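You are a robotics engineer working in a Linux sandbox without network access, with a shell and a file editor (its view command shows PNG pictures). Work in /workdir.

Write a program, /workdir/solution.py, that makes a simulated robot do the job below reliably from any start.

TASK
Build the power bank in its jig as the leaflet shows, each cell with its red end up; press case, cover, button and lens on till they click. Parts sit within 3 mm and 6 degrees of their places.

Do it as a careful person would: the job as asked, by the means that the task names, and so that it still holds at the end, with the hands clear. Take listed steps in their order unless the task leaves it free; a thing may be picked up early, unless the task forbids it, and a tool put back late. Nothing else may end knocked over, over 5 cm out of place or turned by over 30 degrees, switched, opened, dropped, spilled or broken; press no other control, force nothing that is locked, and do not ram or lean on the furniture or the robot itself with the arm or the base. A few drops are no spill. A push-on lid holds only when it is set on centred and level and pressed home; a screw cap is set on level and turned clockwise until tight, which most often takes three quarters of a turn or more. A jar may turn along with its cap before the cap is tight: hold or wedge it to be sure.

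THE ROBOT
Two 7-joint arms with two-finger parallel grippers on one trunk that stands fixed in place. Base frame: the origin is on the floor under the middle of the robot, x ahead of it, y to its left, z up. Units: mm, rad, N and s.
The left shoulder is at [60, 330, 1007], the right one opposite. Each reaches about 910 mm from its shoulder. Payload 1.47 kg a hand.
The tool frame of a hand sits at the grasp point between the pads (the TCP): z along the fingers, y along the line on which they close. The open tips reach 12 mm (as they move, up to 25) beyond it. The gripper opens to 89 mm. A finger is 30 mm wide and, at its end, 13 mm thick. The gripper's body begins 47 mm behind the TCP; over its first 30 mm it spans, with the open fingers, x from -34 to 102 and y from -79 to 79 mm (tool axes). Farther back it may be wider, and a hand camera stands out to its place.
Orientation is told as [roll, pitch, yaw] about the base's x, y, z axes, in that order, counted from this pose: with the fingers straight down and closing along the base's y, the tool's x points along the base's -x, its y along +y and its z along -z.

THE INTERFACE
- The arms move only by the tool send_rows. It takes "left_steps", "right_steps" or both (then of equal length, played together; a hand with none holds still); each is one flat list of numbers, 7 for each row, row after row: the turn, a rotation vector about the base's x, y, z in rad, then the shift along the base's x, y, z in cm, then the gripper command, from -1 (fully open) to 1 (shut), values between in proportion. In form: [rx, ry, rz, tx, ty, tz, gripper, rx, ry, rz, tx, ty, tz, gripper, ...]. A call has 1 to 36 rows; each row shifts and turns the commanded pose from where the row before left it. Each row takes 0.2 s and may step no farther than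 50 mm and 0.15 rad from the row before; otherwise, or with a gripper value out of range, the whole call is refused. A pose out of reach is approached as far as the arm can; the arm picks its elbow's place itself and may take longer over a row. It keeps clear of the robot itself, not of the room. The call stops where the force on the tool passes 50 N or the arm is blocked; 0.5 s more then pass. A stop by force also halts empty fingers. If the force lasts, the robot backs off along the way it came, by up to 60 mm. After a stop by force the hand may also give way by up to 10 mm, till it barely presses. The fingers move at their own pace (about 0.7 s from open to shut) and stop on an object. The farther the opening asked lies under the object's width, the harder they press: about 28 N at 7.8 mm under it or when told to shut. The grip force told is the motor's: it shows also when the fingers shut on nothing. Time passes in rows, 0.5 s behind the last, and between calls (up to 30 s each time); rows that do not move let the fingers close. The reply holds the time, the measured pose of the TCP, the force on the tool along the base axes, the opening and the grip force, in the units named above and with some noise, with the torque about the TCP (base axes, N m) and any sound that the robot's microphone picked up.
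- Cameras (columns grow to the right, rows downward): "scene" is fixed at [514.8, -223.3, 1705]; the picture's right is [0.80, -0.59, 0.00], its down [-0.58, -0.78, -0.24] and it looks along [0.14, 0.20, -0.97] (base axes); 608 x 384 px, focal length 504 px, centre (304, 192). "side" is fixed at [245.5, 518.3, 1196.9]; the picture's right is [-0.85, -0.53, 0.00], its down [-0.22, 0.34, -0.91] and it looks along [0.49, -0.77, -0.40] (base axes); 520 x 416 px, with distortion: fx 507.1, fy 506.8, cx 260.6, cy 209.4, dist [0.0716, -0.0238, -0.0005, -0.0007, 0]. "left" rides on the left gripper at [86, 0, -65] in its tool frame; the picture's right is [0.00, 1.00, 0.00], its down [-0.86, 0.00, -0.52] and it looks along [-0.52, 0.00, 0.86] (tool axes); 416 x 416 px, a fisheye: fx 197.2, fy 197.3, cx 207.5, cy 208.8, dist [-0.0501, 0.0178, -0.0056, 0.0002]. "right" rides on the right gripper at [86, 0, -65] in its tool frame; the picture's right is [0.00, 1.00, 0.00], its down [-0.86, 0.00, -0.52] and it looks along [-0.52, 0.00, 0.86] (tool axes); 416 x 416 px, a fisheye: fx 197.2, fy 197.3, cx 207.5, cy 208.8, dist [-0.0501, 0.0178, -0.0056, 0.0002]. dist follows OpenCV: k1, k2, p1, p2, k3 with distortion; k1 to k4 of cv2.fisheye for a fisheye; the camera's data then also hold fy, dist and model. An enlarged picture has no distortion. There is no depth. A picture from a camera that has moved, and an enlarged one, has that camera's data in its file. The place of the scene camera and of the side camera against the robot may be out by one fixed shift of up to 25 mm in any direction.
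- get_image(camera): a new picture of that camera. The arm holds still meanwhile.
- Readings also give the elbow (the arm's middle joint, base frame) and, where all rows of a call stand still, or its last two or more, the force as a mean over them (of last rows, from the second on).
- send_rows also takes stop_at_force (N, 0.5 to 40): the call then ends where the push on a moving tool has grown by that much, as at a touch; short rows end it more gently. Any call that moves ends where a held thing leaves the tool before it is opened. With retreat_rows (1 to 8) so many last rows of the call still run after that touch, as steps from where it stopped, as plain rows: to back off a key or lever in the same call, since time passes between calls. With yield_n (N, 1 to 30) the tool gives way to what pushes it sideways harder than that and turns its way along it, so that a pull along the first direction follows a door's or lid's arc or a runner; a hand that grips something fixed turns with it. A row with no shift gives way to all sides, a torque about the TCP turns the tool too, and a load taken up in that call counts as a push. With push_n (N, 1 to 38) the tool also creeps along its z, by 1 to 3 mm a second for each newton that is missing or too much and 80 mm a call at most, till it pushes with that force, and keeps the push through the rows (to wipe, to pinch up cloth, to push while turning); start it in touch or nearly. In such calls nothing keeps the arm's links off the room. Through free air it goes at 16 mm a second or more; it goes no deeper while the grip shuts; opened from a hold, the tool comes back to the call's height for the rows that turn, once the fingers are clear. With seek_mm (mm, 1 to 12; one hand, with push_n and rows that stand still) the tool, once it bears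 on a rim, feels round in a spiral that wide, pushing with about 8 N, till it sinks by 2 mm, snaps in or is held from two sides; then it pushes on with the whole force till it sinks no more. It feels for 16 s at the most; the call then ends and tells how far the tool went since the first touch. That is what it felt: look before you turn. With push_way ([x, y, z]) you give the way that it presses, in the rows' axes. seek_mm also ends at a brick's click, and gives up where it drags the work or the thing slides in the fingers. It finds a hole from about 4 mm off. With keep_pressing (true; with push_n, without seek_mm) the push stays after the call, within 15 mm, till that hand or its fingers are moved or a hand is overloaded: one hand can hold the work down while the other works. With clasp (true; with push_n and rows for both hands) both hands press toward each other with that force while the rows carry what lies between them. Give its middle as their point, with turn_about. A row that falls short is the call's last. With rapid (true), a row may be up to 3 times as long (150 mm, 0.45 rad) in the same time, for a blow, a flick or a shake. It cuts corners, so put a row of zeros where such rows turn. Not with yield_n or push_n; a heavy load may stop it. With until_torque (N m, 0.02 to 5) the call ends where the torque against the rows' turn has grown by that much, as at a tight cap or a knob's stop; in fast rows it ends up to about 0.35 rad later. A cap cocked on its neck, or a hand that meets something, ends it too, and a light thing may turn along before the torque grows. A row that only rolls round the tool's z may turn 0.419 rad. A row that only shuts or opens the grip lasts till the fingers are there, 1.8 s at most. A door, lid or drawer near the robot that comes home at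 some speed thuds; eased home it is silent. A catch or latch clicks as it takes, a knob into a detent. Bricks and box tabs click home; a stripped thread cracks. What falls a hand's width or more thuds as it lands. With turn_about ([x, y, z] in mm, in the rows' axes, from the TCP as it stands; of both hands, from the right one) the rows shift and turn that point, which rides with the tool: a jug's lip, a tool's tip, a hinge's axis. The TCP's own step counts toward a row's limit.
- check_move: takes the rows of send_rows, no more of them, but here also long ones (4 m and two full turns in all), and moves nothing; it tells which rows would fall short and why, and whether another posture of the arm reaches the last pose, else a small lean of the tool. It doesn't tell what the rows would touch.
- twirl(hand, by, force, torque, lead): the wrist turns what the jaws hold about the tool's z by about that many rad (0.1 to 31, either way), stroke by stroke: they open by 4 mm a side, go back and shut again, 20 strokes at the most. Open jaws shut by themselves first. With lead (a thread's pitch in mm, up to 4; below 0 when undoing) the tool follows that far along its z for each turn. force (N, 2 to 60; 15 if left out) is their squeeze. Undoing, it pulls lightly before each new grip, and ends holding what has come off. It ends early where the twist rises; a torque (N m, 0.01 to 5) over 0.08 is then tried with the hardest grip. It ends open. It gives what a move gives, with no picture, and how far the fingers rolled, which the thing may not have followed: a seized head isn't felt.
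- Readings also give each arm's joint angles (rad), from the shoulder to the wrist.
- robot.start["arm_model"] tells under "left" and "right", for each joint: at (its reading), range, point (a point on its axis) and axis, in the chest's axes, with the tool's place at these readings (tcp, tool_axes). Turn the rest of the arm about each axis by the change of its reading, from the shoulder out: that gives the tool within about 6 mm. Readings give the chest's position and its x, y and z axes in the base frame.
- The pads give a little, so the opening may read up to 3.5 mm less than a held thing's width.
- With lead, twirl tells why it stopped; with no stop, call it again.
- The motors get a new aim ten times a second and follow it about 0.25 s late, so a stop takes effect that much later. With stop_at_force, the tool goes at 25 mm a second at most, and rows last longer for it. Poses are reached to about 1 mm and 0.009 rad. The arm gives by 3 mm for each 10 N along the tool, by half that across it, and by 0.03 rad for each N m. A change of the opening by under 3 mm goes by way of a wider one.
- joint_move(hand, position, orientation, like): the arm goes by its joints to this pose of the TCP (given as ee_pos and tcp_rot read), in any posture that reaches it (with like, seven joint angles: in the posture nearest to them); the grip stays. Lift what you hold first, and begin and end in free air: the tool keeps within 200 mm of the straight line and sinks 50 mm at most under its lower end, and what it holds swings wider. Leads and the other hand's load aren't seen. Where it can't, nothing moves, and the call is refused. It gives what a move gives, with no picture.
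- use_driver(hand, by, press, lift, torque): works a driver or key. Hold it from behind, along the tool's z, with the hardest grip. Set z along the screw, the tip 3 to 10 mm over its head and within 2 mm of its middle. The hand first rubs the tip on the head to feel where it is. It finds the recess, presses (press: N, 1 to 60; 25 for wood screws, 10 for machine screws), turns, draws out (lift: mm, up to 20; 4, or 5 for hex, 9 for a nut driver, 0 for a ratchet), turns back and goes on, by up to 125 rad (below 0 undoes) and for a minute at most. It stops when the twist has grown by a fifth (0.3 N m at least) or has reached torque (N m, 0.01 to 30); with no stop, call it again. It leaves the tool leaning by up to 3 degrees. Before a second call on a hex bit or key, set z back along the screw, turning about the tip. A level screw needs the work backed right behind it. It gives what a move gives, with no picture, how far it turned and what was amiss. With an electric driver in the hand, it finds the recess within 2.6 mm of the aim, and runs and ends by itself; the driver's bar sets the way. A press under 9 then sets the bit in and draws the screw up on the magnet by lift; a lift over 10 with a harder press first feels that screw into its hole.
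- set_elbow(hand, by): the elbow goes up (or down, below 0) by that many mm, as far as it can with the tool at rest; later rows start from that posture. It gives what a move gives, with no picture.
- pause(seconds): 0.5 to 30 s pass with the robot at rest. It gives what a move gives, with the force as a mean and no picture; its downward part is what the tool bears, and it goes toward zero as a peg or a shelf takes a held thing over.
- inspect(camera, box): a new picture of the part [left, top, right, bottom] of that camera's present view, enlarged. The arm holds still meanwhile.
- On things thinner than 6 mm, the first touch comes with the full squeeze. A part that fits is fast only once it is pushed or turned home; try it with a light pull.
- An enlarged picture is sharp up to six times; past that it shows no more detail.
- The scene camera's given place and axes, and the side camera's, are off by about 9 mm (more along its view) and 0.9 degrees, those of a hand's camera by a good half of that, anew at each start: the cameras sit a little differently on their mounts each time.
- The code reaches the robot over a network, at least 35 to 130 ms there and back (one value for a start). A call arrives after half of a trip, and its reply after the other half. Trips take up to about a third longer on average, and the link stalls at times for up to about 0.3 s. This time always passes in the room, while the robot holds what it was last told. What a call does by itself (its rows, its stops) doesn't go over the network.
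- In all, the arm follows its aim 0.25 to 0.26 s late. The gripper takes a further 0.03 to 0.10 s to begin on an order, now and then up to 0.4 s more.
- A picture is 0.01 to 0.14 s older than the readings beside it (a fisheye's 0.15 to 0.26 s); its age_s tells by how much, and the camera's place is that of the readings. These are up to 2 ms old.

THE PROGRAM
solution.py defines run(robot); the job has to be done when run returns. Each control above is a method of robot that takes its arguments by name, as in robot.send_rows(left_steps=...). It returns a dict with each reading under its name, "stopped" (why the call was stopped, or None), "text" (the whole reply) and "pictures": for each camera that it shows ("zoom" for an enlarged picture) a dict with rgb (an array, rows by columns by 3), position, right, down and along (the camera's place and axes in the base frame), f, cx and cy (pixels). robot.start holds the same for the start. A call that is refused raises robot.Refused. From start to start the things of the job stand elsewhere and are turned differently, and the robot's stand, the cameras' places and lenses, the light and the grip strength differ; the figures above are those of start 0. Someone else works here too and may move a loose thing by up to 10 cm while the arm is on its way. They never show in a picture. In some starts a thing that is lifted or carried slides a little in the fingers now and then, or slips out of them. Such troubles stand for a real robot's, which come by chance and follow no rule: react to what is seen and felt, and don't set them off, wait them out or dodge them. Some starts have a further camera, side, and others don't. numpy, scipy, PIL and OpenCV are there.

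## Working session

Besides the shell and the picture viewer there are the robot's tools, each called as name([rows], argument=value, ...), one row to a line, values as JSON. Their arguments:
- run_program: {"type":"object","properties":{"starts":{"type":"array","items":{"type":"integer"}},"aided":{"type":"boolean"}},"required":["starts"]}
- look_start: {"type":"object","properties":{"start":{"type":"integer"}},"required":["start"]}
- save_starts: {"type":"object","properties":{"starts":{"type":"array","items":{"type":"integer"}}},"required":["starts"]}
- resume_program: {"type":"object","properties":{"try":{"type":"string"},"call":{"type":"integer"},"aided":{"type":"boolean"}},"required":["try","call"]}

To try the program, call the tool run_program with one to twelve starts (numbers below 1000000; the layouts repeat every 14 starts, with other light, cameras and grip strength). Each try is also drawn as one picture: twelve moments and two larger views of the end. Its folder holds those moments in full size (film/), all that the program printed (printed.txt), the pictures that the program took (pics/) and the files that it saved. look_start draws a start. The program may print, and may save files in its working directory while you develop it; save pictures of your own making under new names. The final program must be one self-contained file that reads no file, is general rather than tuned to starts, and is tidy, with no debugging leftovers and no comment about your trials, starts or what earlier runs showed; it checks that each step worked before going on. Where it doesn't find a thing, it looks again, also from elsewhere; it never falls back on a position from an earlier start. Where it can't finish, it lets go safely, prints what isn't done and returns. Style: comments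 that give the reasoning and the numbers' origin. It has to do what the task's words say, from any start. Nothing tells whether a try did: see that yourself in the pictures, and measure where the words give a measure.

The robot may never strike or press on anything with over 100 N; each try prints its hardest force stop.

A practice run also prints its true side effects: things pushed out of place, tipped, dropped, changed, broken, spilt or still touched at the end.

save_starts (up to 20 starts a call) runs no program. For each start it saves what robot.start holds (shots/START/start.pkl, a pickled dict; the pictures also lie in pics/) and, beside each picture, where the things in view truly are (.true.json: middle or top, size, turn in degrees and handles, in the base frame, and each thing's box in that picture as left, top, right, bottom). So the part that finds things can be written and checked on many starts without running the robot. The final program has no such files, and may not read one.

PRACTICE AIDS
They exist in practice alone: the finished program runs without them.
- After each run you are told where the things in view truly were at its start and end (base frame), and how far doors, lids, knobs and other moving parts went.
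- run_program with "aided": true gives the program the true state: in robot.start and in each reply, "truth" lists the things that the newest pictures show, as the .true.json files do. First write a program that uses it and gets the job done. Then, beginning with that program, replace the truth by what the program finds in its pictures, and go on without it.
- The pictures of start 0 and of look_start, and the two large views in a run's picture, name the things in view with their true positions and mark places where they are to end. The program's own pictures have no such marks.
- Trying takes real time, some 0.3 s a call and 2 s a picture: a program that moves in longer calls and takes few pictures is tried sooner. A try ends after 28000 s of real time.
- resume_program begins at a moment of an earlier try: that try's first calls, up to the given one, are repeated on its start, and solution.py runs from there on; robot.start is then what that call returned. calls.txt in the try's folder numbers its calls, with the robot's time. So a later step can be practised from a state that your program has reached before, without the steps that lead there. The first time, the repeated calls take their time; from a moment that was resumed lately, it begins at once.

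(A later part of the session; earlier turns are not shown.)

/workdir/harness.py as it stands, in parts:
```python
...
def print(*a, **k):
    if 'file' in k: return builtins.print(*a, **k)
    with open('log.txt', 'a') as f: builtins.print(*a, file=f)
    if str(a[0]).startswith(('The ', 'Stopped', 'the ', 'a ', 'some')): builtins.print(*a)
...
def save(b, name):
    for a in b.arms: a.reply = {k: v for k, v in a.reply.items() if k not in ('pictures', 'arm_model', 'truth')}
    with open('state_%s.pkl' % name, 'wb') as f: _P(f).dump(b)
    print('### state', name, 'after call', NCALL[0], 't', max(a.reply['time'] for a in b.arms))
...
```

View /tmp/ends.png

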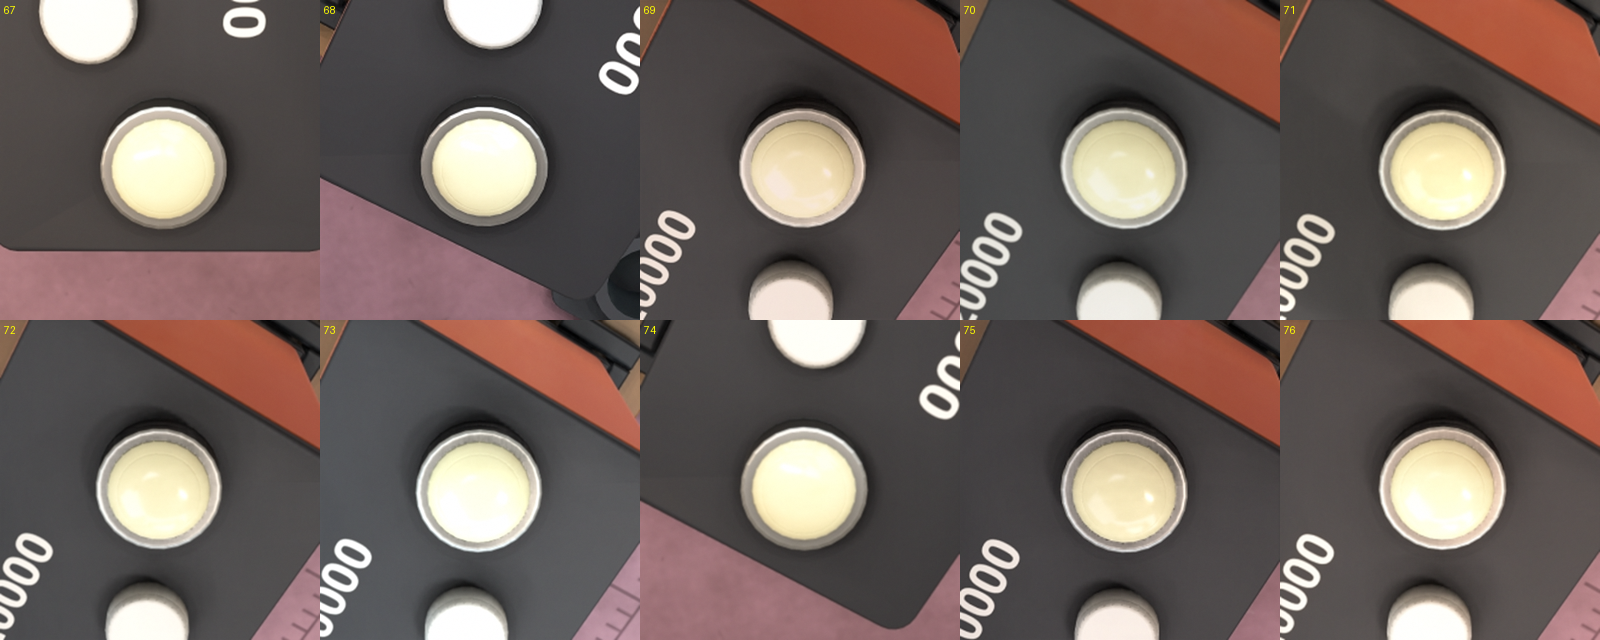

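View /tmp/s68.png

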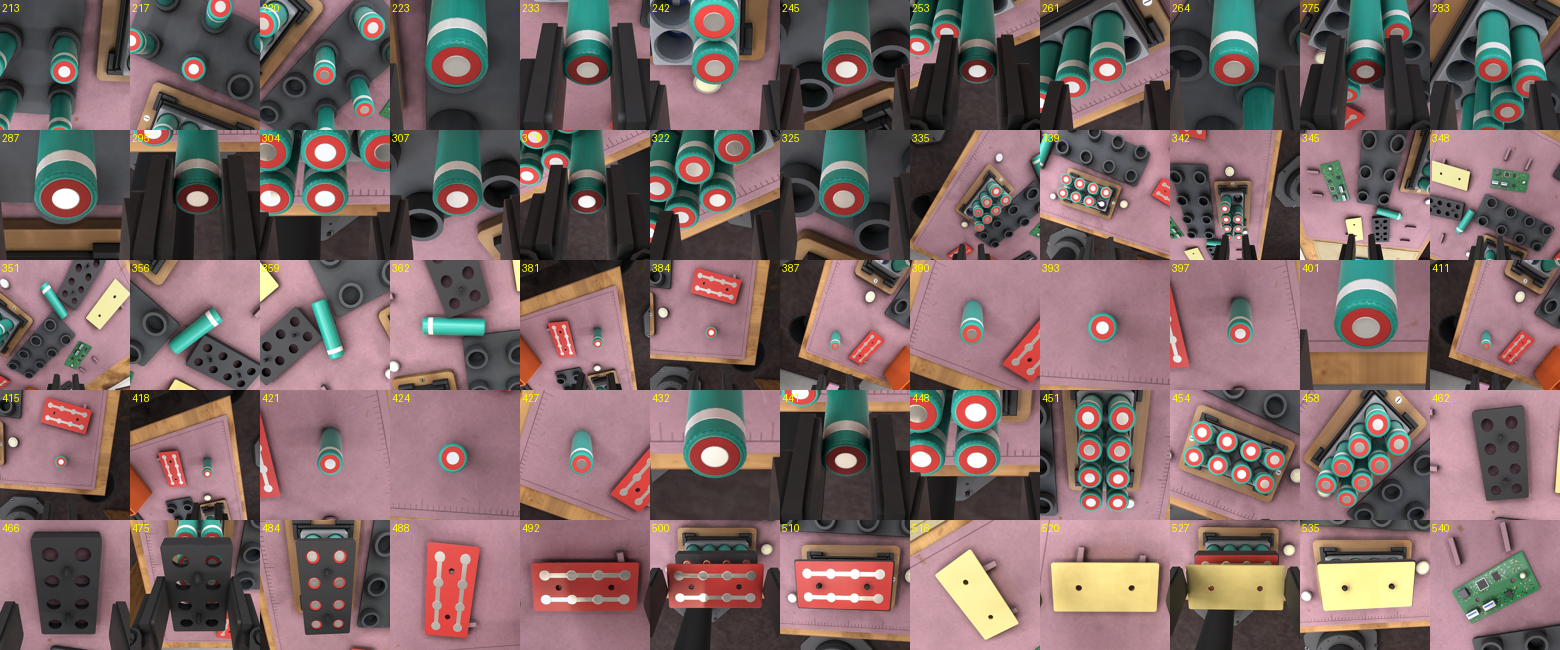

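```bash
cd /workdir && python3 - <<'E'
import glob, json, numpy as np
from PIL import Image, ImageDraw
def sheet(s, a, b, out):
    fs=sorted(glob.glob(f'/workdir/runs/041_start{s}/pics/*_zoom.png'))[a:b]
    W=Image.new('RGB',(12*130,((len(fs)+11)//12)*130))
    for j,f in enumerate(fs):
        im=Image.open(f).convert('RGB'); im.thumbnail((130,130)); ImageDraw.Draw(im).text((2,2),f.split('/')[-1][:3],fill=(255,255,0))
        W.paste(im,((j%12)*130,(j//12)*130))
    W.save(out)
sheet(74,0,108,'/tmp/s74.png')
sheet(68,0,48,'/tmp/s68a.png')
# the last picture with many teal pixels and red rings before the black spacer goes on
W=Image.new('RGB',(5*300,2*300))
import cv2
from scipy import ndimage
for j,s in enumerate(range(67,77)):
    fs=sorted(glob.glob(f'/workdir/runs/041_start{s}/pics/*_zoom.png'))
    best=None
    for f in fs[30:]:
        a=np.asarray(Image.open(f).convert('RGB')).astype(int)
        teal=((a[...,1]-a[...,0]>40)&(a[...,2]-a[...,0]>25)).mean()
        red=(a[...,0]-a[...,1]>80)&(a[...,0]-a[...,2]>70)
        lab,n=ndimage.label(red); sz=ndimage.sum(red,lab,range(1,n+1))
        if teal>0.06 and (sz>150).sum()>=8: best=f
    print(s,best)
    if best:
        im=Image.open(best).convert('RGB'); im.thumbnail((300,300)); ImageDraw.Draw(im).text((4,4),str(s),fill=(255,255,0))
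        W.paste(im,((j%5)*300,(j//5)*300))
W.save('/tmp/cells.png')
E
```

```text
67 /workdir/runs/041_start67/pics/302_zoom.png
68 /workdir/runs/041_start68/pics/458_zoom.png
69 /workdir/runs/041_start69/pics/315_zoom.png
70 /workdir/runs/041_start70/pics/332_zoom.png
71 /workdir/runs/041_start71/pics/340_zoom.png
72 /workdir/runs/041_start72/pics/347_zoom.png
73 /workdir/runs/041_start73/pics/314_zoom.png
74 /workdir/runs/041_start74/pics/340_zoom.png
75 /workdir/runs/041_start75/pics/339_zoom.png
76 /workdir/runs/041_start76/pics/327_zoom.png
```

View /tmp/cells.png

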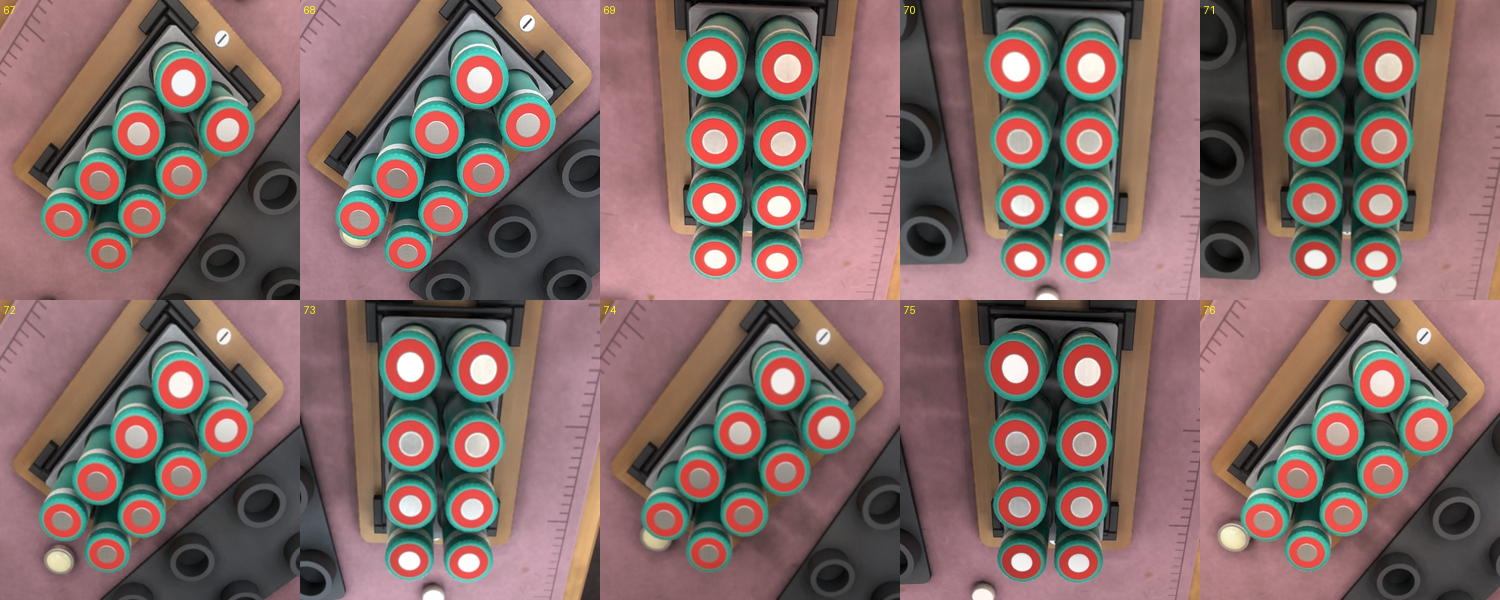

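View /tmp/s74.png

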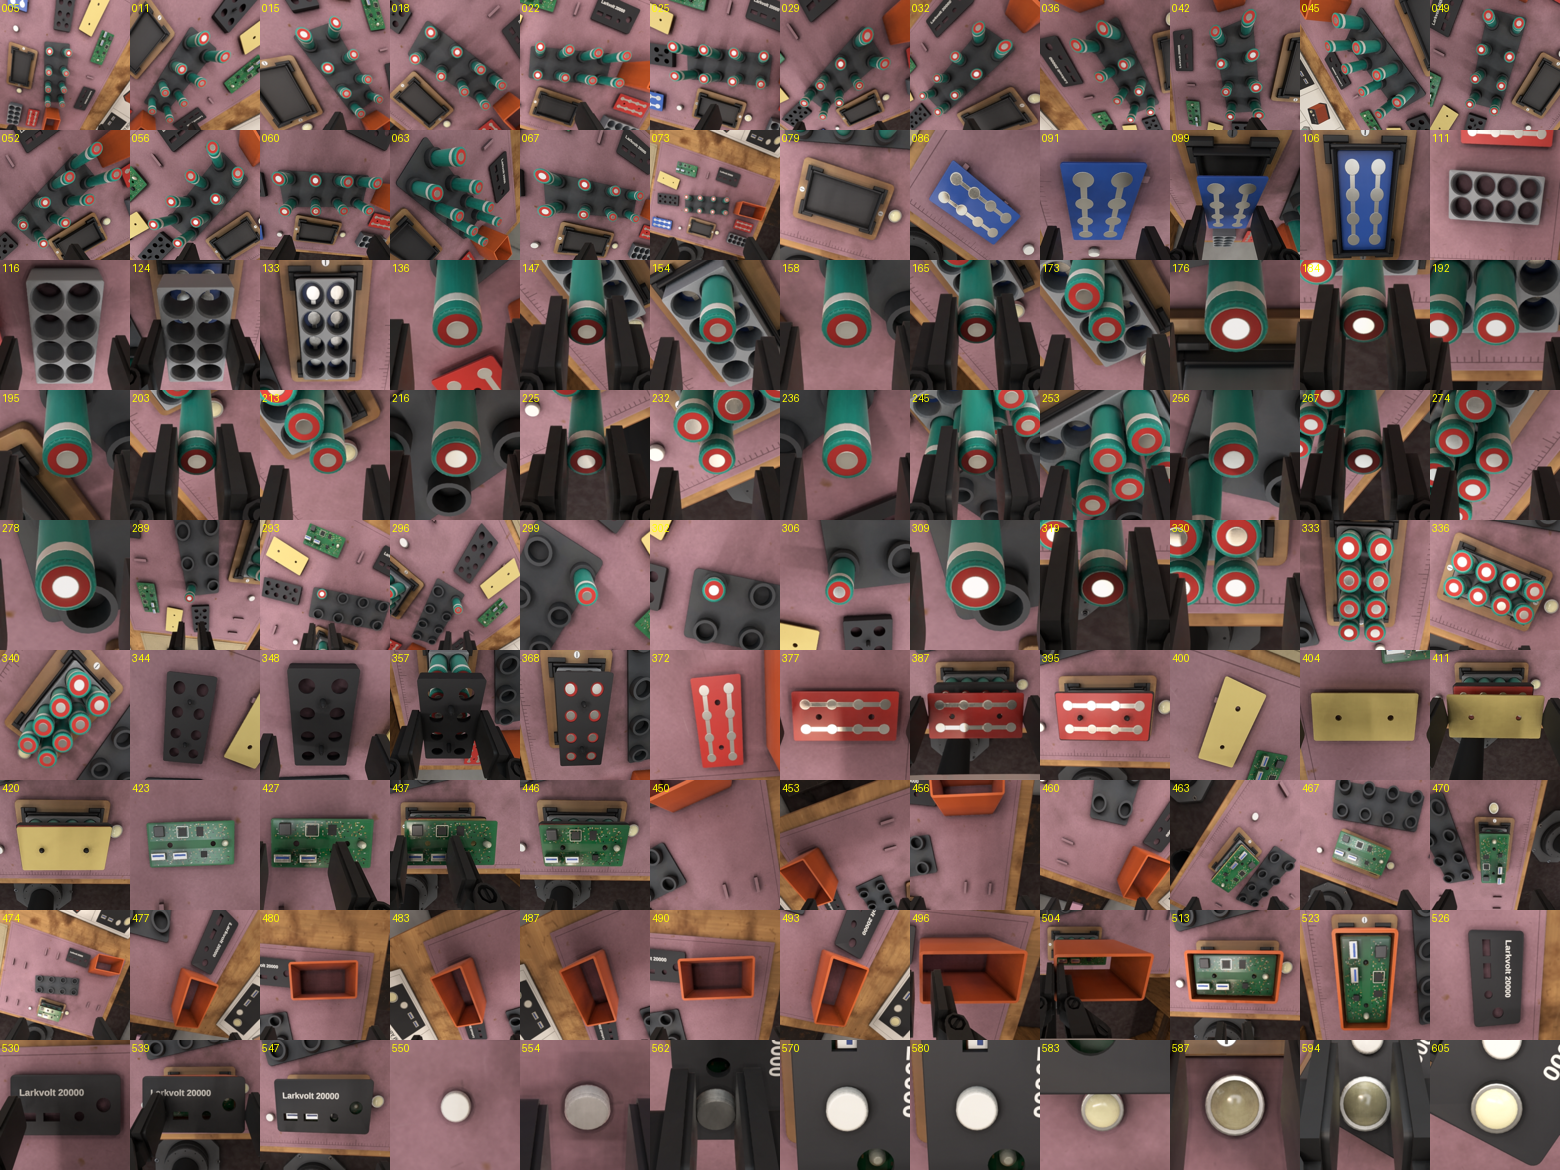

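View /tmp/s68a.png

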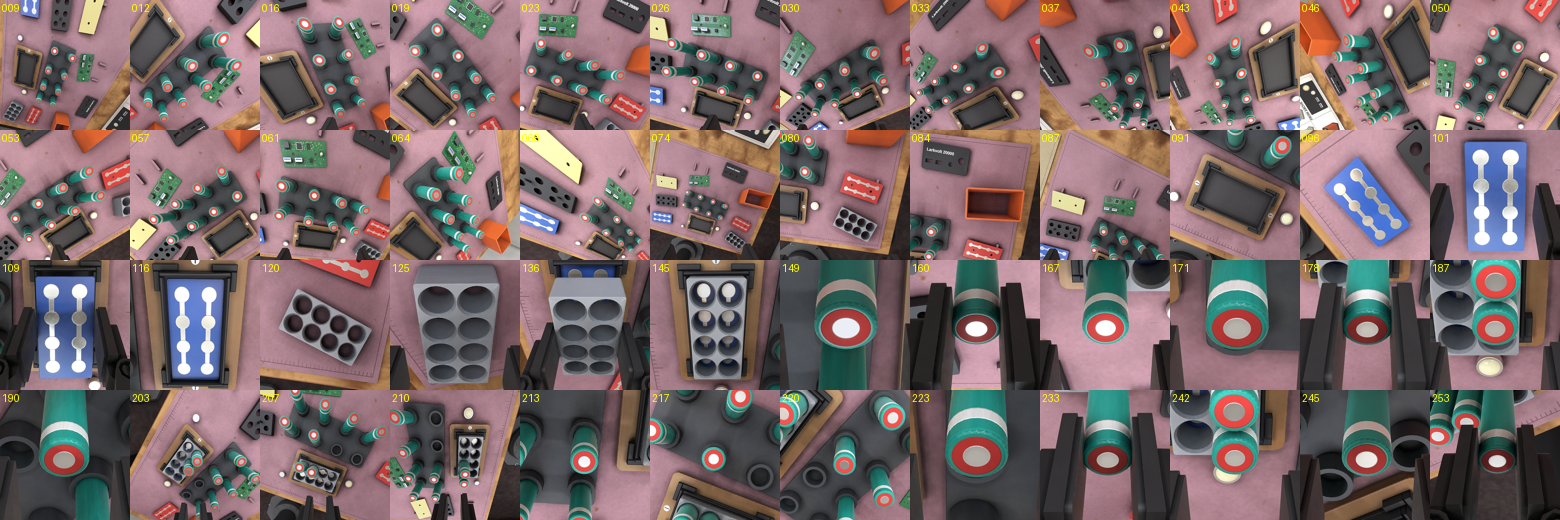

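```bash
cd /workdir && cmp solution.py runs/041_start76/solution.py && echo "identical to the tried file"; grep -n -i "click" solution.py | cut -c1-170; grep -n "open(\|np.load\|pickle\|truth\|imwrite\|imread" solution.py
```

```text
identical to the tried file
4:up, measured again in the fingers, lowered by feel, and checked in its place; those with catches must click.
850:        self.sounds += re.findall('snap|click|pop', str(reply.get('heard')))
1458:    def clicked(self):
1460:        return self.sounds[-1] in ('snap', 'click')
1600:                if free and (arm.aim - place)[2, 3] > height + 0.5 and not (snaps and self.clicked()):
1604:            if inside or (free and norm(arm.force) < 2.5) or (snaps and self.clicked()):
1645:        """Presses the part down with each of the forces in turn, till it clicks."""
1798:        """Whether a part with catches has clicked; it is pressed if need be."""
1799:        if thing.shape not in PRESSES or self.clicked():
1802:        return self.sits(thing, seat) and self.clicked()
```

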